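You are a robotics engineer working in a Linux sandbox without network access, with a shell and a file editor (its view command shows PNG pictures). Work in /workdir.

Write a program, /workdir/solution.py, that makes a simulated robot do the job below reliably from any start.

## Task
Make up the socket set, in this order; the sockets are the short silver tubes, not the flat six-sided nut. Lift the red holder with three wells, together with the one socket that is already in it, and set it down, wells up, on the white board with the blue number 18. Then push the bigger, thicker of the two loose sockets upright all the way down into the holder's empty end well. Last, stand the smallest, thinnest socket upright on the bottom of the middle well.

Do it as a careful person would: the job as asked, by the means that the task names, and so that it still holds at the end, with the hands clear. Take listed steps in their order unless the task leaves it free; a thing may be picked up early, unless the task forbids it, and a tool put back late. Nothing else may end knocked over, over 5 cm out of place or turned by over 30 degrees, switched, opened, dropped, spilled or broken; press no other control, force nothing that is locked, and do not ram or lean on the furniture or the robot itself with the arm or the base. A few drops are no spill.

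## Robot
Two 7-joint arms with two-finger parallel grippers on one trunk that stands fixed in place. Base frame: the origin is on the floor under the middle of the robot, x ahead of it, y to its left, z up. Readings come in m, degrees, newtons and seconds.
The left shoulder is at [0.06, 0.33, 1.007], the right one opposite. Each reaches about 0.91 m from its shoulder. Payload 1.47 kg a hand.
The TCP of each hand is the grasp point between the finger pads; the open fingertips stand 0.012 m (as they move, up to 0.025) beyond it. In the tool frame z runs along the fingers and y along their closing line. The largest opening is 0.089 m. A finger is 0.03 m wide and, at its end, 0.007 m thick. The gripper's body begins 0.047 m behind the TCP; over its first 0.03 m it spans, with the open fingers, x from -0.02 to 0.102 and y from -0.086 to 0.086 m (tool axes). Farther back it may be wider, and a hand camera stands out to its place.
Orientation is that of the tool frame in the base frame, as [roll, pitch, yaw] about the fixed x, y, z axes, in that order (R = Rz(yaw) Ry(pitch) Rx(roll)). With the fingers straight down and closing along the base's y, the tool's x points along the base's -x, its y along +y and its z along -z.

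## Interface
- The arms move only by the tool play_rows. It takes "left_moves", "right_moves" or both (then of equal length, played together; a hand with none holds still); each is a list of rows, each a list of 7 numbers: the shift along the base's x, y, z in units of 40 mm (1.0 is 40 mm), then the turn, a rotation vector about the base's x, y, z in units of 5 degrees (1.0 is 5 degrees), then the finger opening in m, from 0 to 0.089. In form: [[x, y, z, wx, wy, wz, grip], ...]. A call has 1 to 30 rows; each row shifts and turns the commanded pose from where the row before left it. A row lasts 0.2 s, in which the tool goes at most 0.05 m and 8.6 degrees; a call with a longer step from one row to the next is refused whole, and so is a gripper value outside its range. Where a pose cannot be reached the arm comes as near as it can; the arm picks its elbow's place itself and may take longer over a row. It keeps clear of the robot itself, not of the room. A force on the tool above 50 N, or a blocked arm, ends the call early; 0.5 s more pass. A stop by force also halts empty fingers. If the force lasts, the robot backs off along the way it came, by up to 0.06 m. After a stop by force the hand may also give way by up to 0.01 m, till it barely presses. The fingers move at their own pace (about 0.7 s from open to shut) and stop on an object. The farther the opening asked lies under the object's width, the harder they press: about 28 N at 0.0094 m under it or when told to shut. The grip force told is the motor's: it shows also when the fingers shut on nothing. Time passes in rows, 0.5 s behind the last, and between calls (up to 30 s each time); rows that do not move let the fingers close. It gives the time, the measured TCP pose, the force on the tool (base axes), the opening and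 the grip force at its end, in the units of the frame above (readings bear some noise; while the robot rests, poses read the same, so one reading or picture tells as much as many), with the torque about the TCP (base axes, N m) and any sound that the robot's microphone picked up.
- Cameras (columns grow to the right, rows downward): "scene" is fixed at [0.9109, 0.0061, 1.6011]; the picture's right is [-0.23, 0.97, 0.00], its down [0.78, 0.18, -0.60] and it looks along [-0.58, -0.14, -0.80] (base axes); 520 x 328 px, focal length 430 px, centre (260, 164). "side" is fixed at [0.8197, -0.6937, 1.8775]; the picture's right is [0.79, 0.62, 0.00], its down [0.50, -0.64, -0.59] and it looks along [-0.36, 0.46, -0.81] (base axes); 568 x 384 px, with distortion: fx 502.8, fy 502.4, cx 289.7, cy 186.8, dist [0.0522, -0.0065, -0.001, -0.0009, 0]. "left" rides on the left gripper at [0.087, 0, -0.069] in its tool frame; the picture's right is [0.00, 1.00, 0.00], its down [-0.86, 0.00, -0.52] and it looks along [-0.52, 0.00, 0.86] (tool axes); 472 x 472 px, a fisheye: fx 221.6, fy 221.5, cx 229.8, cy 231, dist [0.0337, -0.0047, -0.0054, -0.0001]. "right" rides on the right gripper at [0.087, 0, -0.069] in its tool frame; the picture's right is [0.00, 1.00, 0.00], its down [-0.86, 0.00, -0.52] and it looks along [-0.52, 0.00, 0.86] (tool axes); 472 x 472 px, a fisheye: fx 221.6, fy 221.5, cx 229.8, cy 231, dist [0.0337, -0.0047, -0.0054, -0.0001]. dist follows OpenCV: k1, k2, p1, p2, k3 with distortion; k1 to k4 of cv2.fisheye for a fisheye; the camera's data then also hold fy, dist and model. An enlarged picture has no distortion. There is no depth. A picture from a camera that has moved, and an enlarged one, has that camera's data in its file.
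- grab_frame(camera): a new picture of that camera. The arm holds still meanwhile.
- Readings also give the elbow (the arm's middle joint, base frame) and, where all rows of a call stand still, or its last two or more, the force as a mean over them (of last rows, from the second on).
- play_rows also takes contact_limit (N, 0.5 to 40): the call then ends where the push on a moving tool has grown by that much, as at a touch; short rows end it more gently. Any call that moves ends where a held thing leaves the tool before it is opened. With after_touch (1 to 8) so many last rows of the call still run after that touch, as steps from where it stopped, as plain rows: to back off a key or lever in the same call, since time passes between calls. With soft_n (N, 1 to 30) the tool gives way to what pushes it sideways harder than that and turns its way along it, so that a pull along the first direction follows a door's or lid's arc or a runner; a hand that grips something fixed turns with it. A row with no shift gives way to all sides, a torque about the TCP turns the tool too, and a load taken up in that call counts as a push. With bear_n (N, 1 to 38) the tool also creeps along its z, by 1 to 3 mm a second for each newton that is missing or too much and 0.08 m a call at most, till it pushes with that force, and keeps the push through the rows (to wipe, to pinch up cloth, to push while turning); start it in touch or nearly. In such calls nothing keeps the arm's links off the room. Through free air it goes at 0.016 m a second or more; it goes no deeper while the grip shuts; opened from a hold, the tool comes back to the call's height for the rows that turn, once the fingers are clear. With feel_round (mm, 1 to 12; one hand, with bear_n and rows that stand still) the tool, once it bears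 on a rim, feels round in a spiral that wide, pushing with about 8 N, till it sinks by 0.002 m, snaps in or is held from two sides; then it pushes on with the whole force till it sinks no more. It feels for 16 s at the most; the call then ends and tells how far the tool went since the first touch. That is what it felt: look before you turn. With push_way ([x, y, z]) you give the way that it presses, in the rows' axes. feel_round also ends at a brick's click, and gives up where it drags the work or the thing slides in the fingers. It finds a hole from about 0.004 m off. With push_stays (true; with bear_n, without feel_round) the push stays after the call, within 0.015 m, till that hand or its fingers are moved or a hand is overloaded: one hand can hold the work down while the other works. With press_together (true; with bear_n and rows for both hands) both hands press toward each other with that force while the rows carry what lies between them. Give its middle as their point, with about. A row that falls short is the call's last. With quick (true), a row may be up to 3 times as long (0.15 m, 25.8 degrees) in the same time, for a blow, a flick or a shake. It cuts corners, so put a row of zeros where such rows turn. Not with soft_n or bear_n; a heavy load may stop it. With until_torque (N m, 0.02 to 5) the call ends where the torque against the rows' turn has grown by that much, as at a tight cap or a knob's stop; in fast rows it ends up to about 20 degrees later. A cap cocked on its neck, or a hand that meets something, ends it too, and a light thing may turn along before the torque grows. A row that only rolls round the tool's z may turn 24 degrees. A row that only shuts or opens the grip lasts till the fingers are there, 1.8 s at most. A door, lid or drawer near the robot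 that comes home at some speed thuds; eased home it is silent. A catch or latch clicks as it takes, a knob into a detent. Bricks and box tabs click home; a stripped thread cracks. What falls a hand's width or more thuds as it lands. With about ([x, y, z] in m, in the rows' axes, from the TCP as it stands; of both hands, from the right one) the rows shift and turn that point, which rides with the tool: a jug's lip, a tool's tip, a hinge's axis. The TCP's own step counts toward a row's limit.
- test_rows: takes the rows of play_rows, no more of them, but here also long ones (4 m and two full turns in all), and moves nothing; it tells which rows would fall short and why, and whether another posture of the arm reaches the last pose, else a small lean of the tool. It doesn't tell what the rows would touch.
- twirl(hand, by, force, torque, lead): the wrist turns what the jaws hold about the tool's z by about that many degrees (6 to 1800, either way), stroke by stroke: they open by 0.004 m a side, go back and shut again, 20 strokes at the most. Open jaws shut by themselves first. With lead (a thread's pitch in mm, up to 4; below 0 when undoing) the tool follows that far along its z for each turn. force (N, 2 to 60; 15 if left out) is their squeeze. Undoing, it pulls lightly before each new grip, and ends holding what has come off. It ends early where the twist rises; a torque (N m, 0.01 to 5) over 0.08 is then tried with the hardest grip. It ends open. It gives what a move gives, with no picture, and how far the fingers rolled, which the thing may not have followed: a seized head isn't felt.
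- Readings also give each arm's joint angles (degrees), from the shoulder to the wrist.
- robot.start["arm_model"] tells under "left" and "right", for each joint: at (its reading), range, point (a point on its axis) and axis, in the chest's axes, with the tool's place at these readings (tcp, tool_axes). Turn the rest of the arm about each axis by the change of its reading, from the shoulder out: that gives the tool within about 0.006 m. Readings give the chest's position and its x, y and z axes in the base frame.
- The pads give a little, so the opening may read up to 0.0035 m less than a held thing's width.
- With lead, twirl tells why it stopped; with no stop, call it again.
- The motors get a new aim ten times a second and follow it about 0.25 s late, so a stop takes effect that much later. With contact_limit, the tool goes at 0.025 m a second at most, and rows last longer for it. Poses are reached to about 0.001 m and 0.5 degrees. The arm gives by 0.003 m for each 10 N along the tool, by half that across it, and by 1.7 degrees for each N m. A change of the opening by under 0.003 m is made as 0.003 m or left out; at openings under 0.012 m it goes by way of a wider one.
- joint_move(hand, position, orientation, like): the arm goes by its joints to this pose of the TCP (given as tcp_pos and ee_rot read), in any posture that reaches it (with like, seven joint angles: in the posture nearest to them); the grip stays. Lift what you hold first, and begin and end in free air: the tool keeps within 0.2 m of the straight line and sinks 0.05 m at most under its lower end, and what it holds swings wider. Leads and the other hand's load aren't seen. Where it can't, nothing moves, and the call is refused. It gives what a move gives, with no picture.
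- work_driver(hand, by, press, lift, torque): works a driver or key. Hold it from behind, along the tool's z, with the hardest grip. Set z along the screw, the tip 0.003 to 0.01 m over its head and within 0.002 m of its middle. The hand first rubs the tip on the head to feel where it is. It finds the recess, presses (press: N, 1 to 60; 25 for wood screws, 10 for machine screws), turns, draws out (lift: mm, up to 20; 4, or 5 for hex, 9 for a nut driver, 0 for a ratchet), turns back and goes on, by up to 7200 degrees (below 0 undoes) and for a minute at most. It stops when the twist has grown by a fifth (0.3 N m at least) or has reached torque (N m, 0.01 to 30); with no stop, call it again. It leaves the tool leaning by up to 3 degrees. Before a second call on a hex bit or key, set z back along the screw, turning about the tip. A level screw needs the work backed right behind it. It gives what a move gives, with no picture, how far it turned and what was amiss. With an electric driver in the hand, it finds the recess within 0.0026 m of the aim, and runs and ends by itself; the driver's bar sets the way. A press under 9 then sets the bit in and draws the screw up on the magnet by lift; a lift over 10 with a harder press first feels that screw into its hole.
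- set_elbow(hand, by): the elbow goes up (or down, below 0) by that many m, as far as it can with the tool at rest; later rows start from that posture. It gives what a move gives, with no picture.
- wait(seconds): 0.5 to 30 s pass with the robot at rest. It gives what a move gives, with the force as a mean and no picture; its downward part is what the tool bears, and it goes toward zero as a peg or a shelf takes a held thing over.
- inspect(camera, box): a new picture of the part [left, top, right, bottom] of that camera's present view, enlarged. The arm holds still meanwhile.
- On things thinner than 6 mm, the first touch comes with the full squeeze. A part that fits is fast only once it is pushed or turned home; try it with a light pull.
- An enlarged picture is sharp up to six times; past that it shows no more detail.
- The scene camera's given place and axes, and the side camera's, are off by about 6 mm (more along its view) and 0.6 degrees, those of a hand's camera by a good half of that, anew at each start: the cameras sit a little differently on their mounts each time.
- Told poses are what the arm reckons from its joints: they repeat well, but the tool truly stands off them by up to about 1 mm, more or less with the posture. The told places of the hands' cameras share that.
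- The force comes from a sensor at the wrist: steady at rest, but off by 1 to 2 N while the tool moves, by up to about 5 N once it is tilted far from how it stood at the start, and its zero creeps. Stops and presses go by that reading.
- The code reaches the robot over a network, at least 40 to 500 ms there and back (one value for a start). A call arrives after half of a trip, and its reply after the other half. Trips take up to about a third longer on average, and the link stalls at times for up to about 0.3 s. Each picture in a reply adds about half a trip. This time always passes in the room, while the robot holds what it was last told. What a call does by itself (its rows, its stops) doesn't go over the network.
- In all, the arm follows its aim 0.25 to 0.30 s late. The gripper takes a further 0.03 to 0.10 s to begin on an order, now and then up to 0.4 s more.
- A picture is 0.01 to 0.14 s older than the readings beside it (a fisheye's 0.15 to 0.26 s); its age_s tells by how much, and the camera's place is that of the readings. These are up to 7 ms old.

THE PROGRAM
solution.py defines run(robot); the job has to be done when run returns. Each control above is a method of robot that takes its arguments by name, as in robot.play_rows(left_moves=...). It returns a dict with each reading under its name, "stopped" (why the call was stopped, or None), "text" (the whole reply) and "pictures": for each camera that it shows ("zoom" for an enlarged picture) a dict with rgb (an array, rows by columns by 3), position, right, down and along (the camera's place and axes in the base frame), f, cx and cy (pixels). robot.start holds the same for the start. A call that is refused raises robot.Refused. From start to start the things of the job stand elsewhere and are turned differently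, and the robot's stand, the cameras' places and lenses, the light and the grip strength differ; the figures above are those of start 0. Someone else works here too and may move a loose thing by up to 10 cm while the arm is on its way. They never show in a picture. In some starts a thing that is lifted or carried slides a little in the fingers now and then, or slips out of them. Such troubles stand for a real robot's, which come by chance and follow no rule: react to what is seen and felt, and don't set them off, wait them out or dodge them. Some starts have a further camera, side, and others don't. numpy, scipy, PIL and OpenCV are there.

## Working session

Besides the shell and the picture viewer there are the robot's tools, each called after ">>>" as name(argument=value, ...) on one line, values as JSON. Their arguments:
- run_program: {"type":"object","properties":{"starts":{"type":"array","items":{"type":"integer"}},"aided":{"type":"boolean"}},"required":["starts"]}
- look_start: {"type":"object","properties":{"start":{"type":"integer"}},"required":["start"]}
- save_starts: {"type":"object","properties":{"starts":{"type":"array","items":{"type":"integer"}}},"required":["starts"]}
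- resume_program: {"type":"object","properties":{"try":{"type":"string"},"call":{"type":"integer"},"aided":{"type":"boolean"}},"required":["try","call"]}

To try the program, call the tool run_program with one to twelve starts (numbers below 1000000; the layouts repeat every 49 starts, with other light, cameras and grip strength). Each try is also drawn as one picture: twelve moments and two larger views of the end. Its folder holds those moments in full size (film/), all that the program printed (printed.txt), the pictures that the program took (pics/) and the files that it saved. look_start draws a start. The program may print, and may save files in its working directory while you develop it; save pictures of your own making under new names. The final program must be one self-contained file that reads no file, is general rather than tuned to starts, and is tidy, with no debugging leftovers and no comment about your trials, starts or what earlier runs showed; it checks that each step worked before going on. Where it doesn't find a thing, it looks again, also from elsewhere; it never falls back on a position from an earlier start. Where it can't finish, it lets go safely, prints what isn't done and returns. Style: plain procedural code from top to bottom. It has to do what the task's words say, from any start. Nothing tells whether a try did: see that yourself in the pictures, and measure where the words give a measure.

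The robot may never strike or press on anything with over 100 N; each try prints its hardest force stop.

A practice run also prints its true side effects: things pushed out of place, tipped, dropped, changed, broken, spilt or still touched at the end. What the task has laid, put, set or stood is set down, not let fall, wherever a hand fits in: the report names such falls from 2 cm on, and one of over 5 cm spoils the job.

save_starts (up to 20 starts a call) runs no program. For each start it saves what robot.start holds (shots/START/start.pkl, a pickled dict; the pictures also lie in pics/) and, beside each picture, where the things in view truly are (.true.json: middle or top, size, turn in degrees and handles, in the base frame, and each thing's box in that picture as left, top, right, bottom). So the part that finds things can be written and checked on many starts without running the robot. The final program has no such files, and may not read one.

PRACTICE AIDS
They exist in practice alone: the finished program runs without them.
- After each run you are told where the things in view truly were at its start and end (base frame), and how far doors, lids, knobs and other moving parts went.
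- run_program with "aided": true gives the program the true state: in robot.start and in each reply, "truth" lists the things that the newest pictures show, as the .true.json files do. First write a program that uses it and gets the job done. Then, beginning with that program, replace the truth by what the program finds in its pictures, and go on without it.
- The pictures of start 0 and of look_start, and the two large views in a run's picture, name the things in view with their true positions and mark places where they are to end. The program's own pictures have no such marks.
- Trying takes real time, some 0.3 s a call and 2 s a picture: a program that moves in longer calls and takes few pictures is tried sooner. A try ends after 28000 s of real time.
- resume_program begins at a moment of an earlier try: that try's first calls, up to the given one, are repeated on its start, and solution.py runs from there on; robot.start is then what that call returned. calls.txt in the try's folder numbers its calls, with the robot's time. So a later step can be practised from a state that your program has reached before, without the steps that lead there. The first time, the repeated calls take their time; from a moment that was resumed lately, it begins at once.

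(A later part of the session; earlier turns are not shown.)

```bash
cd /workdir; sed -n 520,1000p dev/core.py
```

```text
    best = -np.inf
    for swing in ([0] if hinge is None else range(-30, 31, 6)):
        turn = Rotation.from_rotvec(swing * (UP if hinge is None else hinge), degrees=True)
        bore, face, beyond = (sample(pic, image, spots + radius * turn.apply(circle[::2]))
                              for radius in (inner - 0.0012, (inner + outer) / 2, outer + 0.0012))
        score = (np.tanh(8 * (face - bore)) + np.tanh(8 * abs(face - beyond))).mean(1) - 4 * face.std(1)
        if score.max() > best:
            best = score.max()
            guess = np.array([*(spots[score.argmax(), 0, :2] * 1000), *turn.as_rotvec(degrees=True)[:2], 1.0])
    radii = np.repeat([inner, outer], len(circle))

    def frame(x):
        return np.array([*(x[:2] / 1000), top[2]]), Rotation.from_rotvec([x[2], x[3], 0], degrees=True), x[4]

    def errors(x):
        middle, turn, size = frame(x)
        axis = turn.apply(UP)
        hits = pic["position"] + rays * ((middle - pic["position"]) @ axis / (rays @ axis))[:, None]
        off = (np.linalg.norm(hits - middle, axis=1) / size - radii) * 1000
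        return np.concatenate([off * weight, x[2:4] * (0.1 if hinge is None else 0.01), [4 * (size - 1)]])

    for span in (0.002, 0.0015, 0.001):
        centre, turn, size = frame(guess)
        spokes = turn.apply(np.vstack([circle, circle]))
        edge = centre + spokes * size * radii[:, None]
        normals = spokes * np.where(radii == inner, -1, 1)[:, None]
        offsets, steep = edge_offsets(pic, image, edge, normals, span, radii == inner)
        rays = edge + normals * offsets[:, None] - pic["position"]
        weight = np.clip(steep / 0.1, 0, 1)
        guess = least_squares(errors, guess, loss="cauchy", f_scale=0.25).x
    centre, turn, size = frame(guess)
    good = (steep > 0.04) & (abs(errors(guess)[:-3]) < 0.45 * weight) & (abs(size - 1) < 0.13)
    return centre, turn.apply(UP), min(good[:len(circle)].mean(), good[len(circle):].mean())


def silhouette(pic, name, place):
    """Points on the outline that the camera sees of a block, their outward normals and their sides."""
    length, width, height = BLOCK[name]
    points, normals, sides = [], [], []
    for side, (out, span) in enumerate([(length, width), (width, length)] * 2):
        normal = along(place[3] + 90 * side)
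        middle = place[:3] + normal * out / 2
        if (pic["position"] - middle) @ normal < 0:
            middle = middle + height * UP
        for t in np.linspace(-0.43, 0.43, 16 + 16 * (side % 2)):
            points.append(middle + t * span * along(place[3] + 90 * side + 90))
            normals.append(normal)
            sides.append(side)
    return np.array(points), np.array(normals), np.array(sides)


def fit_block(pic, name, place):
    """Fit the holder's or the board's outline near a place: the place, and the share of edge that was seen."""
    red = name == "holder"
    image = cv2.GaussianBlur(redness(pic["rgb"]) if red else brightness(pic["rgb"]), (0, 0), 1.0)
    shifts = level_grid([0, 0], (0.0161, 0.0161), 0.002, 0.0).reshape(-1, 1, 3)
    best = -np.inf
    for turn in range(-10, 11, 2):
        points, normals, _ = silhouette(pic, name, place + [0, 0, 0, turn])
        fall = sample(pic, image, points + shifts - 0.002 * normals) \
            - sample(pic, image, points + shifts + 0.002 * normals)
        score = (fall if red else np.tanh(5 * fall).clip(-0.2)).mean(1)
        if score.max() > best:
            best, found = score.max(), place + [*shifts[score.argmax(), 0], turn]
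    slack, least = (0.8, 0.15) if red else (2.0, 0.03)
    for span in (0.004, 0.003, 0.003):
        points, normals, sides = silhouette(pic, name, found)
        offsets, steep = edge_offsets(pic, image, points, normals, span, red)
        lever = np.cross(points - found[:3], normals)[:, 2] * np.radians(1000)
        effect = np.column_stack([normals[:, :2], lever])
        change = least_squares(lambda x: np.append((effect @ x - offsets * 1000) * (steep > least), 0.05 * x),
                               np.zeros(3), loss="cauchy", f_scale=slack / 2).x
        found = found + [change[0] / 1000, change[1] / 1000, 0, change[2]]
    good = (steep > least) & (abs(effect @ change - offsets * 1000) < slack)
    shares = [good[sides == side].mean() for side in range(4)]
    return found, min(shares[0] + shares[2], shares[1] + shares[3]) / 2


def edge_field(pic, blur):
    """The picture's edges, all of about strength 1, as vectors at twice the angle of their normals."""
    image = cv2.GaussianBlur(np.log(pic["rgb"] + np.float32(15)), (0, 0), blur / 2)
    gy, gx = (slope * blur for slope in np.gradient(image, axis=(0, 1)))
    peak = cv2.dilate((gx * gx + gy * gy).mean(2), np.ones((2 * int(blur) + 1,) * 2))
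    field = np.dstack([(gx * gx - gy * gy).mean(2), 2 * (gx * gy).mean(2)]) / (peak + 0.0006)[..., None]
    return cv2.GaussianBlur(field, (0, 0), blur / 2)


def outline_score(pic, field, name, centres, directions):
    """For many guesses of a socket's middle and axis: how much of its outline lies on the picture's edges."""
    radius = RING[name][1]
    centre, axis = centres[:, None], directions[:, None]
    sight = unit(centre - pic["position"])
    side = unit(np.cross(axis, sight))
    front = np.cross(axis, side)
    angles = np.radians(np.arange(15, 360, 30))[:, None]
    spokes, round_about = side * np.cos(angles) + front * np.sin(angles), front * np.cos(angles) - side * np.sin(angles)
    lengthwise = axis * np.linspace(-0.4, 0.4, 6)[:, None] * SOCKET_HEIGHT
    points, tangents, shown = [], [], []
    for sign in (-1, 1):
        points += [centre + sign * radius * side + lengthwise, centre + sign * SOCKET_HEIGHT / 2 * axis + radius * spokes]
        tangents += [axis + 0 * lengthwise, round_about]
        shown += [np.ones(lengthwise.shape[:2]), ((spokes * sight).sum(2) < 0) | (sign * (axis * sight).sum(2) < 0)]
    points, tangents, shown = (np.concatenate(parts, 1) for parts in (points, tangents, shown))
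    pixels = project(pic, points)
    steps = (project(pic, points + 0.001 * tangents) - pixels) @ [1, 1j]
    found = cv2.remap(field, pixels.astype(np.float32), None, cv2.INTER_LINEAR) @ [1, 1j]
    weight = abs(steps) * shown
    return -(weight * (found * np.exp(-2j * np.angle(steps))).real).sum(1) / weight.sum(1)


def half_height(name, rise):
    """From a socket's middle down to its lowest point, given the upward part of its axis."""
    return SOCKET_HEIGHT / 2 * abs(rise) + RING[name][1] * np.sqrt(np.maximum(0.0, 1 - rise ** 2))


def fit_tube(pics, name, near):
    """Fit a socket in any attitude to several close pictures: score, middle and axis toward the open end."""
    rng = np.random.default_rng(0)
    centres = near + rng.uniform(-1, 1, (9000, 3)) * [0.014, 0.014, 0.008]
    directions = unit(rng.normal(size=centres.shape) * np.tile([[1, 1, 1], [1, 1, 0]], (4500, 1)))
    reds = [cv2.GaussianBlur(redness(pic["rgb"]), (0, 0), 12) for pic in pics]
    for blur, keep in ((0.003, 150), (0.0024, 100), (0.0018, 60), (0.0013, 30), (0.001, 15), (0.0007, 5), (0.0007, 1)):
        scores = -30 * np.maximum(0.0, BENCH - 0.003 - centres[:, 2] + half_height(name, directions[:, 2]))
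        for pic, red in zip(pics, reds):
            field = edge_field(pic, blur * pic["f"] / np.linalg.norm(near - pic["position"]))
            scores += (outline_score(pic, field, name, centres, directions)
                       - 0.6 * np.maximum(0.0, sample(pic, red, centres) - 0.4)) / len(pics)
        best = np.argsort(-scores)[:keep]
        centre, axis = centres[best[0]], directions[best[0]]
        jitter = rng.normal(size=(2, 3000, 3)) * blur * (np.arange(3000) >= keep)[:, None]
        centres = np.resize(centres[best], (3000, 3)) + 0.7 * jitter[0]
        directions = unit(np.resize(directions[best], (3000, 3)) + 50 * jitter[1])
    return scores.max(), centre, max((axis, -axis), key=lambda way: hollowness(pics, name, centre, way))


def hollowness(pics, name, centre, way):
    """How much darker the middle of one end of a socket is than its rim."""
    end = centre + way * SOCKET_HEIGHT / 2
    first = unit(np.cross(way, [0.1, 0.2, 1.0]))
    spokes = Rotation.from_rotvec(np.outer(np.arange(0, 360, 15), way), degrees=True).apply(first)
    total, weights = 0.02, 0.2
    for pic in pics:
        facing = max(0.0, way @ unit(pic["position"] - end) - 0.15)
        bore, rim = (sample(pic, brightness(pic["rgb"]), end + radius * spokes)
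                     for radius in (0.7 * RING[name][0], np.mean(RING[name])))
        total, weights = total + facing * np.median(abs(rim - bore)), weights + facing
    return total / weights


def measure(pic, name, place):
    """The exact place of a thing that stands about there, or None if the picture does not show it."""
    if name in BLOCK:
        found, seen = fit_block(pic, name, place)
        return found if seen > 0.22 else None
    top, axis, seen = fit_ring(pic, name, place[:3] + SOCKET_HEIGHT * UP)
    return np.array([*top[:2], place[2], 0.0]) if seen > 0.55 and axis[2] > 0.98 else None


def close_photo(s, hand, name, place):
    if name == "board":
        return photo(s, hand)
    if name == "holder":
        return photo(s, hand, place[:3] + 0.02 * UP, 0.078)
    return photo(s, hand, place[:3] + SOCKET_HEIGHT * UP, 0.034)


# ---------------------------------------------------------------- the survey

def scan_lane(s, hand, middle):
    """Pictures from a zigzag of places over one half of the bench."""
    use(s, hand)
    set_grip(s, hand, OPEN)
    rise(s, hand)
    pics = []
    for x, y in LANE:
        move(s, hand, make_pose(hand, [x, middle + y * SIDE[hand], 0.97], 0, max(0.0, (x - 0.6) * 135)))
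        pics.append(photo(s, hand))
    return pics


def calibrate(s, hand, pics):
    """Find how the hand's camera sits on its mount by viewing one socket from several sides."""
    holder = locate(s, "holder", pics, WORK_CENTRE, WORK_HALF)
    marks = spot_rings(pics, "big", WORK_CENTRE, WORK_HALF, BENCH + 0.0015)[:2]
    for _, mark in sorted(marks, key=lambda entry: abs(distance(entry[1], SHOULDER[hand]) - 0.52)):
        inside = holder is not None and on_block("holder", holder, mark, 0.005)
        name, mark[2] = ("seated", holder[2] + WELL_FLOOR) if inside else ("big", BENCH)
        outward = bearing(hand, mark)
        foot = mark[:3] - max(0.0, distance(mark, SHOULDER[hand]) - 0.62) * along(outward)
        views = []
        for twist, back in ((-115, 0.0), (0, 0.09), (0, -0.05), (115, 0.0)):
            point = [*(foot - back * along(outward))[:2], TRAVEL_Z]
            travel(s, hand, make_pose(hand, point, outward + twist))
            pic = close_photo(s, hand, name, mark)
            top, _, seen = fit_ring(pic, name, mark[:3] + SOCKET_HEIGHT * UP, 0.016)
            if seen < 0.5:
                break
            views.append((pic, project(pic, top)))
        else:
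            height = mark[2] + SOCKET_HEIGHT

            def errors(x):
                top = [x[6] / 1000, x[7] / 1000, height]
                off = [(project(mounted(pic, x[:6]), top) - pixel) / pic["f"] / 0.0015 for pic, pixel in views]
                return np.concatenate([*off, x[:3] @ CAMERA_AXES / [2.5, 2.5, 6], x[3:6] / 0.25])

            result = least_squares(errors, [0] * 6 + [*(mark[:2] * 1000)])
            if abs(result.fun[:-6]).max() < 4:
                s.mount[hand] = result.x[:6]
                s.calibrated.add(hand)
                return


def choose_socket(s, name, candidates, cloud=None):
    """The best candidate that is not in the holder, stands as high as a socket and has not failed a close look."""
    rated = []
    for score, place in candidates:
        taken = [s.place[other] for other in WELL if other != name and s.place[other] is not None]
        holder = s.place["holder"]
        if any(distance(place, other) < 0.015 for other in taken) or \
                (holder is not None and on_block("holder", holder, place)):
            continue
        if cloud is not None:
            gap = np.hypot(*(cloud[:, :2] - place[:2]).T)
            level = abs(cloud[:, 2] - place[2] - SOCKET_HEIGHT) < 0.007
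            score -= ((level & (gap < 0.012)).sum() < 20) * (0.3 if place[0] > LANE[1][0] else 0.1)
            score -= 0.15 * ((level & (gap > 0.02) & (gap < 0.026)).sum() > 60)
        rated.append((score - 0.12 * sum(distance(place, dud) < 0.012 for dud in s.duds[name]), place))
    score, place = max(rated, key=lambda entry: entry[0], default=(0.0, None))
    return place if score > 0.3 else None


def locate(s, name, pics, centre, half, cloud=None):
    """Search a stretch of the bench for a thing in these pictures; its rough place or None."""
    board = s.place["board"]
    bases = [BENCH] + [BENCH + BLOCK["board"][2]] * (name != "board" and board is not None)

    def stands(place):
        return name == "board" or board is None or on_block("board", board, place) == (place[2] > BENCH)

    if name not in BLOCK:
        found = [entry for base in bases for entry in spot_rings(pics, name, centre, half, base)]
        return choose_socket(s, name, [entry for entry in found if stands(entry[1])], cloud)
    found = [spot_block(pics, name, centre, half, base) for base in bases]
    found = [entry for entry in found if entry[0] > 0.4 and stands(entry[1])]
    place = max(found, key=lambda entry: entry[0], default=(0.0, None))[1]
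    if name == "holder" and place is not None:
        ends = [spot_rings(pics, "seated", place[:3] + way * along(place[3]), (0.024, 0.024), place[2] + WELL_FLOOR)
                for way in (WELL["seated"], WELL["big"])]
        first, second = (end[0][0] if end else 0.0 for end in ends)
        if "big" not in s.inside and max(first, second) > 0.45:
            place[3] += 180 * (second > first)
        else:
            place[3] += 180 * (abs(wrap(place[3] - s.holder_yaw)) > 90)
    return place


def without(cloud, name, place, tight=False):
    """The points that do not belong to this thing or, unless tight, to its blurred outline."""
    if name in BLOCK:
        own = on_block(name, place, cloud, 0.008 if tight else 0.016)
        own &= cloud[:, 2] < place[2] + BLOCK[name][2] + (0.005 if tight else 0.008)
    else:
        own = np.hypot(*(cloud[:, :2] - place[:2]).T) < RING[name][1] + (0.007 if tight else 0.01)
    return cloud[~own]


def known_parts(s):
    """The name and place of each thing whose place is known, the sockets in the holder too."""
    parts = [(name, place) for name, place in s.place.items() if place is not None]
    if s.place["holder"] is not None:
        parts += [(name, well_place(s.place["holder"], name)) for name in s.inside]
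    return parts


def find_bumps(s, cloud):
    """The middles of socket-sized things that were not there at first and are no known part, as (size, point)."""
    for name, place in known_parts(s):
        cloud = without(cloud, name, place, True)
    height = height_map(cloud)
    tops = map_points(height if s.fixtures is None else height * (height > s.fixtures + 0.008))
    plan = cKDTree(tops[:, :2])
    low = tops[(tops[:, 2] > BENCH + 0.013) & (tops[:, 2] < BENCH + 0.08)]
    bumps = []
    while len(low) > 8 and len(bumps) < 12:
        inner = cKDTree(low[:, :2]).query_ball_point(low[:, :2], 0.016, return_length=True)
        around = np.subtract(*(plan.query_ball_point(low[:, :2], r, return_length=True) for r in (0.04, 0.028)))
        gap = np.hypot(*(low - low[np.argmax(inner - around / 2)])[:, :2].T)
        bumps.append((max(inner - around / 2), np.array([*low[gap < 0.022, :2].mean(0), np.median(low[gap < 0.022, 2])])))
        low = low[gap > 0.03]
    return [bump for bump in bumps if bump[0] > 8]


def survey(s):
    """Look over the whole bench with both hands: where the parts are and what stands around them."""
    lanes = {}
    for hand, middle in (("left", 0.13), ("right", -0.17)):
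        lanes[hand] = scan_lane(s, hand, middle + 0.02 * (s.surveys % 3 - 1) * (s.surveys > 0))
        if hand not in s.calibrated:
            pics = sum(lanes.values(), [])
            calibrate(s, hand, pics)
            lanes[hand] = [mounted(pic, s.mount[hand]) for pic in lanes[hand]]
    s.surveys += 1
    pics = sum(lanes.values(), [])
    cloud, level = (np.vstack(part) for part in zip(*(relief(lane) for lane in lanes.values())))
    for name in s.place:
        if s.place[name] is None and name not in s.inside:
            s.place[name] = locate(s, name, pics, WORK_CENTRE, WORK_HALF, cloud)
    s.bumps = find_bumps(s, cloud)
    for name, place in known_parts(s):
        cloud = without(cloud, name, place)
    height = height_map(cloud)
    s.clutter = map_points(height)
    if s.fixtures is None and len(known_parts(s)) == len(s.place):
        s.fixtures = cv2.dilate(height, np.ones((3, 3)))
    s.bench = np.percentile(level[:, :2], [1, 99], axis=0)


def look_again(s, hand, name, near):
    """Search for the holder or the board around its old place, with this hand and the fixed cameras."""
    for camera in (hand, "scene", "side"):
        if camera in s.robot.start["pictures"]:
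            pic = photo(s, camera) if camera in SIDE else photo(s, camera, near, 0.26)
            place = locate(s, name, [pic], near, (0.26, 0.26))
            if place is not None and distance(place, near) < 0.14:
                return place
    return None


def check(s, hand, name):
    """Measure a thing from where the hand is. If it is not there, its place is searched anew or given up."""
    place = s.place[name]
    s.pic = close_photo(s, hand, name, place)
    found = measure(s.pic, name, place)
    if found is None:
        s.duds[name].append(place)
        s.place[name] = found = look_again(s, hand, name, place) if name in BLOCK else None
        return name == "board" and found is not None and distance(found, place) < 0.012
    s.place[name] = found
    s.clutter = without(s.clutter, name, found)
    return True


def check_wells(s):
    """From the last picture: which sockets stand in their wells. False if that is not as it was thought."""
    holder = s.place["holder"]

    def stands(name, well):
        found = measure(s.pic, name, well_place(holder, well))
        return found is not None and distance(found, well_place(holder, well)) < 0.0195 - RING[name][1]

    gone = {name for name in s.inside if not stands(name, name)}
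    if gone == s.inside == {"seated"} and stands("seated", "big"):
        holder[3] += 180
    else:
        s.inside -= gone
        s.lost_at = holder
    s.holder_yaw = holder[3]
    s.pressed &= "big" in s.inside
    return not gone


def look_around(s, point):
    """Enlarged pictures of a point from four sides."""
    hand = min(SIDE, key=lambda hand: abs(distance(point, SHOULDER[hand]) - 0.5))
    outward = bearing(hand, point)
    use(s, hand)
    s.grip[hand] = OPEN
    pics = []
    for way, least in ((180, 25), (90, 0), (0, 0), (-90, 0)):
        eye = point + 0.11 * along(outward + way)
        for tilt in range(least, 46, 5):
            pose = make_pose(hand, [eye[0], min(eye[1], 0.22), 0.95], outward, tilt)
            pose[:2] -= (axes(pose) @ CAMERA_PLACE)[:2]
            if reachable(hand, pose) and pose[0] > 0.28:
                travel(s, hand, pose)
                pics.append(photo(s, hand, point, 0.045))
                break
    return pics


# ---------------------------------------------------------------- planning

def with_load(s, name):
    return (name, *s.inside) if name == "holder" else (name,)


def obstacles(s, ignored):
    """Points that fill the clutter and the parts, those named left out."""
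    tops = np.vstack([s.clutter] + [top_points(name, place) for name, place in known_parts(s) if name not in ignored])
    points = np.vstack([tops - drop * UP for drop in np.arange(0, 0.1, 0.01)])
    return np.unique(np.round(points[points[:, 2] > BENCH + 0.003] / 0.003), axis=0) * 0.003


def clearance(hand, pose, opening, points):
    """The least gap between hand or wrist and the points; below zero, by more the more points lie inside."""
    points = points[np.hypot(*(points[:, :2] - pose[:2]).T) < 0.13 + 0.0035 * abs(pose[4])]
    tip, y = fingertip(opening), opening / 2
    boxes = np.array([[-0.015, 0.015, y + 0.008, tip - 0.04, tip],             # x from, to; y to; z from, to
                      [-0.011, 0.011, y + 0.015, tip - 0.04, tip - 0.007],
                      [-0.015, 0.015, y + 0.018, -0.047, tip - 0.04],
                      [-0.007, 0.007, y + 0.051, -0.08, tip - 0.055],
                      [-0.028, 0.028, 0.053, -0.085, -0.047],
                      [-0.04, 0.04, 0.053, -0.3, -0.085],
                      [-0.058, 0.0, 0.018, -0.12, -0.083],
                      [0.0, 0.108, 0.018, -0.12, -0.066]])[:, :, None]
    x, y, z = ((points - pose[:3]) @ axes(pose)).T
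    gaps = np.stack([np.maximum(boxes[:, 0] - x, x - boxes[:, 1]), abs(y) - boxes[:, 2],
                     np.maximum(boxes[:, 3] - z, z - boxes[:, 4])]).clip(0)
    gaps = np.minimum(np.sqrt((gaps ** 2).sum(0)).min(0), np.linalg.norm(points - wrist(hand, pose), axis=1) - 0.06)
    return max(gaps.min(initial=0.1), 0.0) - 0.0003 * (gaps <= 0).sum()


def rate(hand, pose, opening, points):
    """The cost of working at a pose, from the room around the hand and the strain on the arm."""
    if not reachable(hand, pose):
        return np.inf
    gap = clearance(hand, pose, opening, points)
    if gap < 0 and clearance(hand, raised(pose, 0.035), opening, points) < 0:
        return np.inf
    return (400 * max(0.0, 0.012 - gap) + 40 * max(0.0, 0.025 - gap)
            + abs(pose[3] - bearing(hand, pose)) / 300 + 20 * max(0.0, stretch(hand, pose) - 0.625))


def best_first(choices):
    return sorted((choice for choice in choices if choice[0] < np.inf), key=lambda choice: choice[0])


def pose_for(load, place, heading):
    """The tool pose at which a load stands at a place."""
    pose = make_pose(load.hand, place, heading, load.tilt)
    return make_pose(load.hand, place[:3] - axes(pose) @ load.foot, heading, load.tilt)


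def footprint(name, middles, yaws):
    """Discs that cover a thing at each of many places: their middles and their radius."""
    ways = np.column_stack([np.cos(np.radians(yaws)), np.sin(np.radians(yaws))])
    steps = np.array([-0.04, 0.0, 0.04] if name == "holder" else [0.0])[:, None]
    return middles[:, None, :2] + steps * ways[:, None], 0.028 if name == "holder" else 0.016


def inland(s, points):
    """How far points lie inside the bench's edges."""
    return np.minimum(points[..., :2] - s.bench[0], s.bench[1] - points[..., :2]).min(-1)


def goal_place(s, name, yaw=0.0):
    if name == "holder":
        return np.array([*s.place["board"][:2], BENCH + BLOCK["board"][2], yaw])
    return well_place(s.place["holder"], name)


def goals(s, load):
    """The ways to put a load where it belongs, as (cost, heading, place)."""
    name = load.name
    if abs(load.tilt) > (30 if name == "holder" else 17):
        return []
    points = obstacles(s, ("board", "holder", *with_load(s, name)))
    first = 0 if name == "holder" else s.place["holder"][3]
    choices = []
    for heading in first + np.arange(0, 360, 15):
        place = goal_place(s, name, heading + load.skew)
        cost = rate(load.hand, pose_for(load, place, heading), WIDTH[name] + 0.012, points)
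        if name != "holder":                            # jaws across the holder, camera over its longer part
            cost += abs(np.sin(np.radians(heading - first))) + 10 * WELL[name] * np.cos(np.radians(heading - first))
        choices.append((cost, heading, place))
    return best_first(choices)


def rests(s, load, start):
    """Free spots of the bench where the right hand can take a load on, as (cost, heading, place)."""
    points = obstacles(s, with_load(s, load.name))
    plan = cKDTree(points[:, :2])
    spots = level_grid([0.54, -0.02], (0.2, 0.28), 0.02, BENCH + RING[load.name][1] if load.lies else BENCH).reshape(-1, 3)
    reach = np.hypot(*(spots - SHOULDER["right"])[:, :2].T)
    choices = []
    for twist in range(-90, 91, 30):
        headings = bearing(load.hand, spots.T) + twist
        discs, radius = footprint(load.name, spots, headings + load.skew)
        room = plan.query(discs)[0].min(1) - radius
        costs = (60 * np.maximum(0.0, (0.07 if load.lies else 0.045) - room) + abs(twist) / 300
```

```bash
cd /workdir; sed -n 1000,1500p dev/core.py
```

```text
        costs = (60 * np.maximum(0.0, (0.07 if load.lies else 0.045) - room) + abs(twist) / 300
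                 + 3 * np.hypot(*(spots[:, :2] - start[:2]).T) + 4 * abs(reach - 0.5)
                 + 30 * np.maximum(0.0, 0.1 - inland(s, spots)))
        fit = (room > 0.008) & (reach > 0.36) & (reach < 0.66) & (inland(s, discs).min(1) > 0.04)
        for index in np.argsort(costs + 1e3 * ~fit)[:fit.sum()]:
            place = np.array([*spots[index], headings[index] + load.skew])
            pose = pose_for(load, place, headings[index])
            if reachable(load.hand, pose) and clearance(load.hand, pose, load.opening, points) > 0.01:
                choices.append((costs[index], headings[index], place))
                break
    return best_first(choices)


def route(s, load, start, goal):
    """A low line of poses for a load that ends over a pose: around what stands on the bench, or else over it."""
    hand, t = load.hand, np.linspace(0, 1, 31)
    straight = start + np.outer(t, goal - start)
    feet = np.array([axes(pose) @ load.foot for pose in straight])
    yaws = straight[:, 3] + load.skew
    plan = cKDTree(obstacles(s, ("board", *with_load(s, load.name)))[:, :2])
    aside = np.cross(UP, goal[:3] - start[:3]) * min(1.0, 0.3 / (distance(start, goal) + 1e-6))
    choices = []
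    for early, late in product(np.linspace(-1.5, 1.5, 13), repeat=2):
        line = straight[:, :3] + np.outer(3 * t * (1 - t) * ((1 - t) * early + t * late), aside)
        discs, radius = footprint(load.name, line + feet, yaws)
        toll = (1 + 5 * np.clip(1 - (plan.query(discs)[0].min(1) - radius - 0.01) / 0.025, 0, 1)
                + 200 * np.maximum(0.0, 0.06 - inland(s, discs).min(1)))
        choices.append((toll @ np.linalg.norm(np.gradient(line, axis=0), axis=1), np.hstack([line, straight[:, 3:]])))
    for _, path in best_first(choices):
        if all(0.24 < stretch(hand, pose) < MOST_STRETCH + 0.003 for pose in path):
            break
    else:
        return None
    points = obstacles(s, with_load(s, load.name))
    discs, radius = footprint(load.name, path[:, :3] + feet, yaws)
    heights = []
    for pose, foot, middles in zip(path, feet, discs):
        near = np.linalg.norm(points[:, None, :2] - middles, axis=2).min(1) < radius + 0.012
        z = points[near, 2].max(initial=BENCH) + (0.018 if load.name in WELL else 0.022) + 0.014 * load.lies - foot[2]
        while z < TRAVEL_Z and clearance(hand, raised(pose, z - pose[2]), load.width, points) < 0.012:
            z += 0.005
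        heights.append(min(z, TRAVEL_Z + 0.02))
    heights[0], heights[-1] = max(heights[0], start[2]), max(heights[-1], goal[2] + 0.028)
    heights = maximum_filter1d(heights, 2 * int(np.clip(0.5 / (distance(start, goal) + 1e-6), 2, 15)) + 1)
    return [at_height(hand, pose, z) for pose, z in zip(path, heights)] + [raised(goal, 0.028)]


def failures(s, name, hand, pose):
    """The cost of trying again what did not work before."""
    return 3 * sum(tried[:2] == (name, hand) and abs(wrap(tried[2] - pose[3])) < 25 and abs(tried[3] - pose[4]) < 12
                   for tried in s.failed)


def new_load(name, hand, **details):
    """A thing in the fingers, as planned or as held.

    foot: its underside's middle (if it lies, its middle) in the tool's axes; tilt: the tool's, when it is set down;
    skew: its yaw less the heading; spare: how far short of the pose the grip still holds; direct: needs no rest.
    """
    usual = dict(name=name, hand=hand, width=WIDTH[name], skew=0.0, spare=0.007, lies=False, direct=False)
    return SimpleNamespace(**{**usual, **details})


def upright_grips(s, name):
    """The ways to take a standing thing, as (cost, load): straight to its goal where that can be done."""
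    place = s.place[name]
    points = obstacles(s, with_load(s, name))
    if name == "holder":                                # corner height of the fingers, shift along it, cost
        grips, headings = [(0.003, -0.008, 0), (0.003, -0.04, 1.5), (0.003, 0.03, 2)], place[3] + np.array([0, 180])
    else:
        grips, headings = [(0.0165, 0.0, 0.1), (0.008, 0.0, 0)], np.arange(0, 360, 10)
    choices = []
    for hand, tilt, (corner, shift, extra) in product(SIDE, np.arange(0, 51, 2.5), grips):
        turn = axes([0, 0, 0, 0, tilt])
        rated = []
        for heading in headings:
            tip = np.array([shift * np.cos(np.radians(place[3] - heading)), 0, corner + 0.015 * turn[2, 0]])
            load = new_load(name, hand, tilt=tilt, skew=place[3] - heading, foot=fingertip(WIDTH[name]) * UP - tip @ turn,
                            opening=WIDTH[name] + (0.024 if name == "holder" else 0.018),
                            spare=0.013 if name == "holder" else 0.0235 - corner)
            load.pose = pose_for(load, place, heading)
            rated.append((rate(hand, load.pose, load.opening, points) + failures(s, name, hand, load.pose), load))
        for cost, load in best_first(rated)[:1]:
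            cost += extra + tilt / 15 + 0.1 * (hand != s.hand)
            choices.append((cost + 3.5, load))
            if corner != 0.008:
                choices += [(cost + end[0], SimpleNamespace(**dict(vars(load), direct=True))) for end in goals(s, load)[:1]]
    return best_first(choices)


def deepest_grip(hand, name, centre, axis, floor, heading, tilt, swing):
    """On a toppled socket: the pose whose fingers just stay above the floor, and off the bench after the swing."""
    now, later = axes([0, 0, 0, heading, tilt]), axes([0, 0, 0, heading, tilt + swing])
    tips = level_grid([0, 0], (0.0161, 0.0161), 0.002, 0.0).reshape(-1, 3)[:, [0, 2, 1]]     # from the middle, tool axes
    room = np.minimum(centre[2] + tips @ now[2] - 0.015 * abs(now[2, 0]) - floor,
                      half_height(name, later[2] @ (axis @ now)) + tips @ later[2] - 0.015 * abs(later[2, 0]))
    miss = np.linalg.norm(tips - [0, 0, 0.012], axis=1) + 10 * np.maximum(0.003 - room, 0)
    tip = centre + now @ tips[miss.argmin()]
    return make_pose(hand, tip - fingertip(WIDTH[name]) * now[:, 2], heading, tilt), miss.min()


def toppled_grips(s, name, centre, axis):
    """The ways to take a toppled socket, as (cost, load): to swing it upright, or at least to lay it better."""
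    points = obstacles(s, (name,))
    floor = max(centre[2] - half_height(name, axis[2]), BENCH)
    holder = s.place["holder"]
    if holder is not None and on_block("holder", holder, centre, 0.004):
        floor = max(floor, holder[2] + BLOCK["holder"][2])
    toward = np.degrees(np.arctan2(axis[1], axis[0]))
    choices = []
    for hand, heading in product(SIDE, toward + np.arange(0, 360, 15)):
        across = abs(axis @ along(heading + 90))
        lean = np.degrees(np.arctan2(axis @ along(heading), axis[2]))
        width = SOCKET_HEIGHT * across + WIDTH[name] * np.sqrt(max(0.0, 1 - across ** 2))
        swings = []                                     # the swing, whether it lies after that, the cost
        if across < 0.3 and abs(lean) < 105:
            swings.append((np.clip(lean, -90, 90), False, 6 * across))
        if abs(axis[2]) < 0.25:
            swings.append((0.0, True, 7 + 16 * across ** 2 * (1 - across ** 2)))
        elif across < 0.3:
            swings.append((lean - 90 * np.sign(lean), True, 7 + 6 * across))
        for (swing, lies, extra), tilt in product(swings, range(TILT_RANGE[0], TILT_RANGE[1] + 1, 5)):
            if TILT_RANGE[0] - 2 <= tilt + swing <= TILT_RANGE[1] + 2:
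                pose, miss = deepest_grip(hand, name, centre, axis, floor, heading, tilt, swing)
                cost, slack = min((rate(hand, pose, width + gap, points) + 0.02 / gap, gap) for gap in (0.009, 0.016))
                foot = centre if lies else centre - axis * SOCKET_HEIGHT / 2
                load = new_load(name, hand, pose=pose, tilt=tilt + swing, foot=(foot - pose[:3]) @ axes(pose), lies=lies,
                                width=width, opening=width + slack, direct=not lies and -1 <= tilt + swing <= 15)
                cost += failures(s, name, hand, pose) + extra + 100 * miss + 2 * (not load.direct)
                choices.append((cost + (abs(tilt - 10) + abs(load.tilt - 10)) / 60, load))
    return best_first(choices)


def choose(s, grips):
    """The best of these grips that has somewhere to go, along a way that the arm can follow."""
    refused = []
    for _, load in grips:
        kind = (load.hand, load.direct, load.lies, round(load.pose[3] / 40), round(load.pose[4] / 15))
        if kind in refused or len(refused) > 20:
            continue
        use(s, load.hand)
        here = tool_pose(s, load.hand)
        approach = [at_height(load.hand, here, max(here[2], TRAVEL_Z)), at_height(load.hand, load.pose, TRAVEL_Z), load.pose]
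        if can_follow(s, load.hand, approach):
            for _, heading, place in (goals(s, load) if load.direct else rests(s, load, load.pose))[:5]:
                goal = pose_for(load, place, heading)
                path = route(s, load, load.pose, goal)
                if path is not None and can_follow(s, load.hand, [*approach, *path, goal]):
                    return load
        refused.append(kind)
    return None


# ---------------------------------------------------------------- handling

def hover(s, load):
    """Bring the open fingers over a grip. It counts as failed until the thing is held."""
    rise(s, load.hand)
    s.failed.append((load.name, load.hand, *load.pose[3:]))
    s.grip[load.hand] = load.opening
    travel(s, load.hand, raised(load.pose, 0.05))


def descend(s, load, pose):
    """Feel the open fingers down to a grip; by how much they have to stay short of it."""
    move(s, load.hand, raised(pose, 0.04), 0.0012)
    touched = feel_down(s, load.hand, tool_pose(s, load.hand)[2] - pose[2], 4, 0.003)
    short = tool_pose(s, load.hand)[2] - pose[2]
    if short > load.spare:
        raise RuntimeError(f"the fingers met something beside the {load.name}")
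    return short + 0.001 if touched else 0.0


def grip(s, load, pose, short):
    """Shut the fingers on a thing, that far above the pose that was planned."""
    hand = load.hand
    foot = pose[:3] + axes(pose) @ load.foot
    move(s, hand, raised(pose, short), 0.0012)
    set_grip(s, hand, 0.0)
    width = s.now[hand + "_gripper_width"]
    if not WIDTH[load.name] - 0.004 < width < load.width + 0.004:
        set_grip(s, hand, load.opening)
        raise RuntimeError(f"the fingers missed the {load.name}")
    point, turn = tool_frame(s, hand)
    load.foot, load.width = (foot - point) @ turn, width
    s.held, s.place[load.name] = load, None
    s.placed &= load.name != "holder"
    s.failed.pop()


def carry(s, ends):
    """Bring the held thing over the first of these ends that the arm can get to: (heading, place) or None."""
    held = s.held
    for _, heading, place in ends[:7]:
        goal = pose_for(held, place, heading)
        path = route(s, held, tool_pose(s, held.hand), goal)
        if path is not None and can_follow(s, held.hand, [*path, goal]):
            glide(s, held.hand, path[:-1])
            move(s, held.hand, path[-1])
            return heading, place
    return None


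def check_hold(s):
    """See how far the socket has slid or swung in the fingers."""
    held = s.held
    point, turn = tool_frame(s, held.hand)
    pose = tool_pose(s, held.hand)
    foot = point + turn @ held.foot
    upward = axes(pose) @ axes(np.append(pose[:4], held.tilt))[2]
    pic = close_photo(s, held.hand, held.name, foot)
    top, axis, seen = fit_ring(pic, held.name, foot + SOCKET_HEIGHT * upward, 0.014, turn[:, 1])
    if seen > 0.55:
        pad = point + (fingertip(held.width) - 0.007) * turn[:, 2]
        pivot = foot + upward * ((pad - foot) @ upward)
        if axis @ upward < np.cos(np.radians(5)):
            held.tilt = np.clip(pose[4] + np.degrees(np.arcsin(axis @ along(pose[3]))), *TILT_RANGE)
            upward = axes(pose) @ axes(np.append(pose[:4], held.tilt))[2]
        sight = np.column_stack([upward, pic["position"] - top])
        height = np.linalg.lstsq(sight, top - pivot, rcond=None)[0][0]
        held.foot = (pivot + (height - SOCKET_HEIGHT) * upward - point) @ turn


def withdraw(s, hand):
    for step in (0.03, 0.04):
        pose = tool_pose(s, hand)
        move(s, hand, at_height(hand, pose, pose[2] + step))
        s.grip[hand] = 0.075


def release(s, place):
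    hand = s.held.hand
    set_grip(s, hand, s.now[hand + "_gripper_width"] + 0.012)
    s.place[s.held.name], s.held = place, None
    withdraw(s, hand)


def set_down(s, heading, place):
    """Lower the held thing onto the bench or the board until it bears, and let go."""
    held, hand = s.held, s.held.hand
    if held.name in WELL and not held.lies and held.tilt >= 0:
        check_hold(s)
    move(s, hand, raised(pose_for(held, place, heading), 0.02))
    if not feel_down(s, hand, 0.042, 4 if held.name in WELL else 8, 0.0015) or not holding(s, hand):
        raise RuntimeError(f"the {held.name} did not come to rest")
    s.lost_at = place
    if held.lies:
        s.lying[held.name] = place[:3]
    release(s, None if held.lies else place)


def insert(s, heading):
    """Lower the held socket into its well. False if it met the rim."""
    hand, name = s.held.hand, s.held.name
    check_hold(s)
    goal = pose_for(s.held, goal_place(s, name), heading)
    move(s, hand, raised(goal, 0.019), 0.001)
    touched = feel_down(s, hand, 0.027, 4)
    short = tool_pose(s, hand)[2] - goal[2]
    if not touched or not holding(s, hand):
        raise RuntimeError(f"the {name} socket found no bottom")
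    if short > (0.005 if name == "small" else 0.0105):
        move(s, hand, raised(goal, 0.035))
        return False
    if name != "small":
        feel_down(s, hand, short + 0.025, 22)
    s.inside.add(name)
    release(s, None)
    return True


def rest(s):
    """Put the held thing on a free spot of the bench."""
    end = carry(s, rests(s, s.held, tool_pose(s, s.held.hand)))
    if end is None:
        raise RuntimeError(f"there is no room for the {s.held.name}")
    set_down(s, *end)


def deliver(s):
    """Bring the held thing to its goal, or to a rest if this grip cannot get there."""
    name, hand = s.held.name, s.held.hand
    target = "board" if name == "holder" else "holder"
    for _ in range(5 * s.held.direct):
        end = None if s.place[target] is None else carry(s, goals(s, s.held))
        if end is None:
            break
        yaw = s.place[target][3]
        if not check(s, hand, target):
            continue
        if name == "holder":
            set_down(s, end[0], goal_place(s, name, end[1][3]))
            s.placed = True
            review(s, hand)
            check(s, hand, "board")
            return
        if insert(s, end[0] + s.place[target][3] - yaw):
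            return
    rest(s)


def fetch(s, name):
    """Look at a standing thing, close in, look again, grip it and deliver it."""
    load = choose(s, upright_grips(s, name))
    if load is None:
        s.place[name] = None
        raise RuntimeError(f"no hand can take the {name}")

    def grasp():
        return pose_for(load, s.place[name], s.place[name][3] - load.skew)

    hover(s, load)
    if check(s, load.hand, name) and (name != "holder" or check_wells(s)):
        short = descend(s, load, grasp())
        if check(s, load.hand, name):
            grip(s, load, grasp(), short)
            deliver(s)
            return
    s.failed.pop()


def stand_up(s, name, centre, axis):
    """Take a toppled socket and stand it in its well or on the bench, or lay it where that can be done."""
    load = choose(s, toppled_grips(s, name, centre, axis))
    if load is None:
        raise RuntimeError(f"no hand can take the toppled {name} socket")
    s.lying[name] = centre
    hover(s, load)
    grip(s, load, load.pose, descend(s, load, load.pose))
    del s.lying[name]
    move(s, load.hand, raised(tool_pose(s, load.hand), 0.022))
    deliver(s)


def examine(s, name, spot):
    """Look closely at a spot for a socket in any attitude, and set it right. False if it is not there."""
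    pics = look_around(s, spot)
    score, centre, axis = fit_tube(pics, name, spot) if len(pics) > 1 else (0.0, None, None)
    if score < 0.275:
        return False
    s.clutter = s.clutter[np.hypot(*(s.clutter[:, :2] - centre[:2]).T) > RING[name][1] + 0.016]
    foot = np.array([*(centre - axis * SOCKET_HEIGHT / 2), 0.0])
    if axis[2] < 0.985:
        stand_up(s, name, centre, axis)
    elif name != "small" and s.place["holder"] is not None and distance(foot, goal_place(s, name)) < 0.008:
        s.inside.add(name)
    else:
        s.place[name] = foot
    return True


def retrieve(s, name):
    """Find a socket: where it was last seen lying, else by a survey, else among the bumps and in the wells."""
    spot = s.lying.pop(name, None)
    if spot is not None and examine(s, name, spot):
        return
    survey(s)
    if s.place[name] is None:
        bumps = sorted(s.bumps, key=lambda bump: 60 * distance(bump[1], s.lost_at) - min(bump[0], 35))
        spots = [top - 0.006 * UP for _, top in bumps[:4]]
        if s.place["holder"] is not None:
            wells = [well_place(s.place["holder"], well)[:3] + 0.015 * UP for well in WELL if well not in s.inside]
            spots += sorted(wells, key=lambda well: distance(well, goal_place(s, name)))
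        any(examine(s, name, spot) for spot in spots)


def go_over(s, point):
    """Bring a hand that reaches there, fingers straight down and across the holder, over a point."""
    yaw = s.place["holder"][3]
    for hand in sorted(SIDE, key=lambda hand: hand != s.hand):
        poses = [make_pose(hand, point, heading) for heading in (yaw + 180, yaw)]
        poses = [pose for pose in poses if reachable(hand, pose)]
        if poses:
            pose = min(poses, key=lambda pose: abs(pose[3] - tool_pose(s, hand)[3]))
            if hand == s.hand and distance(pose, tool_pose(s, hand)) < 0.08:
                move(s, hand, pose)
            else:
                travel(s, hand, pose)
            return hand
    raise RuntimeError("no hand reaches over the holder")


def press_home(s):
    """Press on the big socket with shut fingers and feel whether it is down."""
    hand = go_over(s, goal_place(s, "big")[:3] + 0.095 * UP)
    if not review(s, hand):
        return
    top = goal_place(s, "big")[:3] + SOCKET_HEIGHT * UP
    set_grip(s, hand, 0.0)
    move(s, hand, make_pose(hand, top + (fingertip(0.0) + 0.014) * UP, tool_pose(s, hand)[3]), 0.0012)
    touched = feel_down(s, hand, 0.02, 4) and feel_down(s, hand, 0.036, 38)
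    s.pressed = touched and -0.003 < tool_pose(s, hand)[2] - fingertip(0.0) - top[2] < 0.0025
    withdraw(s, hand)


def review(s, hand):
    """Check from above that the holder and the sockets put in it are in place."""
    return check(s, hand, "holder") and check_wells(s)


def holder_on_board(s):
    holder, board = s.place["holder"], s.place["board"]
    return s.placed and holder is not None and board is not None and holder[2] > BENCH and distance(holder, board) < 0.02


def holder_is_handy(s):
    """Whether a socket can be put in the holder where it is: in easy reach, and not on the board's edge."""
    over = on_block("board", s.place["board"], top_points("holder", s.place["holder"]))
    return (over.all() or not over.any()) and min(distance(s.place["holder"], point) for point in SHOULDER.values()) < 0.68


def let_go(s):
    """Lower whatever the fingers hold until it bears, open them and get the hand clear."""
    hand = s.hand
    width = s.now[hand + "_gripper_width"]
    if s.grip[hand] == 0 and width > 0.004:
        any(feel_down(s, hand, 0.04, 4, 0.002) for _ in range(4))
        set_grip(s, hand, min(width + 0.012, OPEN))
        s.lost_at = tool_pose(s, hand)
        withdraw(s, hand)
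    s.held = None
    rise(s, hand)


def recover(s, upsets):
    """After a mishap: put down what is still held, note where a thing was lost, and get the hand clear."""
    play(s, s.hand, still(s, s.hand, 4))
    if s.held is not None:
        s.lost_at = tool_pose(s, s.hand)
        if s.held.name == "holder":
            s.holder_yaw = s.lost_at[3] + s.held.skew
        if holding(s, s.hand) and upsets < 3:
            rest(s)
    let_go(s)


def next_step(s):
    """Do the first thing that is still to do. True once the whole job is seen to be done."""
    if s.place["holder"] is None or s.place["board"] is None:
        survey(s)
        return False
    if "seated" not in s.inside and (holder_on_board(s) or (holder_is_handy(s) and s.reseats < 4)):
        name = "seated"
        s.reseats += 1
    elif not holder_on_board(s):
        name = "holder"
    elif "big" not in s.inside:
        name = "big"
    elif not s.pressed:
        press_home(s)
        return False
    elif "small" not in s.inside:
        name = "small"
    else:
        hand = go_over(s, goal_place(s, "small")[:3] + 0.11 * UP)
        return review(s, hand) and check(s, hand, "board") and holder_on_board(s)
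    if s.place[name] is None:
        retrieve(s, name)
    else:
        fetch(s, name)
    return False


def run(robot):
    names = ("board", "holder", "big", "small", "seated")
    s = SimpleNamespace(
        robot=robot, now=robot.start, hand="left", parked=set(), grip=dict.fromkeys(SIDE, OPEN), held=None,
        mount={hand: np.zeros(6) for hand in SIDE}, calibrated=set(), surveys=0, pic=None,
        place=dict.fromkeys(names), duds={name: [] for name in names}, lost_at=WORK_CENTRE, holder_yaw=0.0,
        clutter=None, fixtures=None, bench=None, bumps=[], lying={}, failed=[], reseats=0,
        inside={"seated"}, placed=False, pressed=False)
    s.heading = {hand: bearing(hand, s.now[hand + "_tcp_pos"]) + side * s.now[hand + "_joint angles"][6]
                 for hand, side in SIDE.items()}
    done, upsets = False, 0
    for _ in range(MOST_STEPS):
        try:
            if upsets:
                recover(s, upsets)
            upsets = 0
            done = next_step(s)
        except (RuntimeError, robot.Refused) as trouble:
            print("Trouble:", str(trouble).split(";")[0])
            upsets += 1
        if done or s.surveys > MOST_SURVEYS:
            break
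    try:
        let_go(s)
        park(s, s.hand)
    except (RuntimeError, robot.Refused) as trouble:
        print("The hand could not be parked:", trouble)
    steps = {"setting the holder with its socket on the board": holder_on_board(s) and "seated" in s.inside,
             "pushing the big socket down in the end well": s.pressed,
             "standing the small socket in the middle well": "small" in s.inside,
             "the last check": done}
    left = [step for step, finished in steps.items() if not finished]
    print("Not done: " + "; ".join(left) if left else "The socket set is made up.")
```

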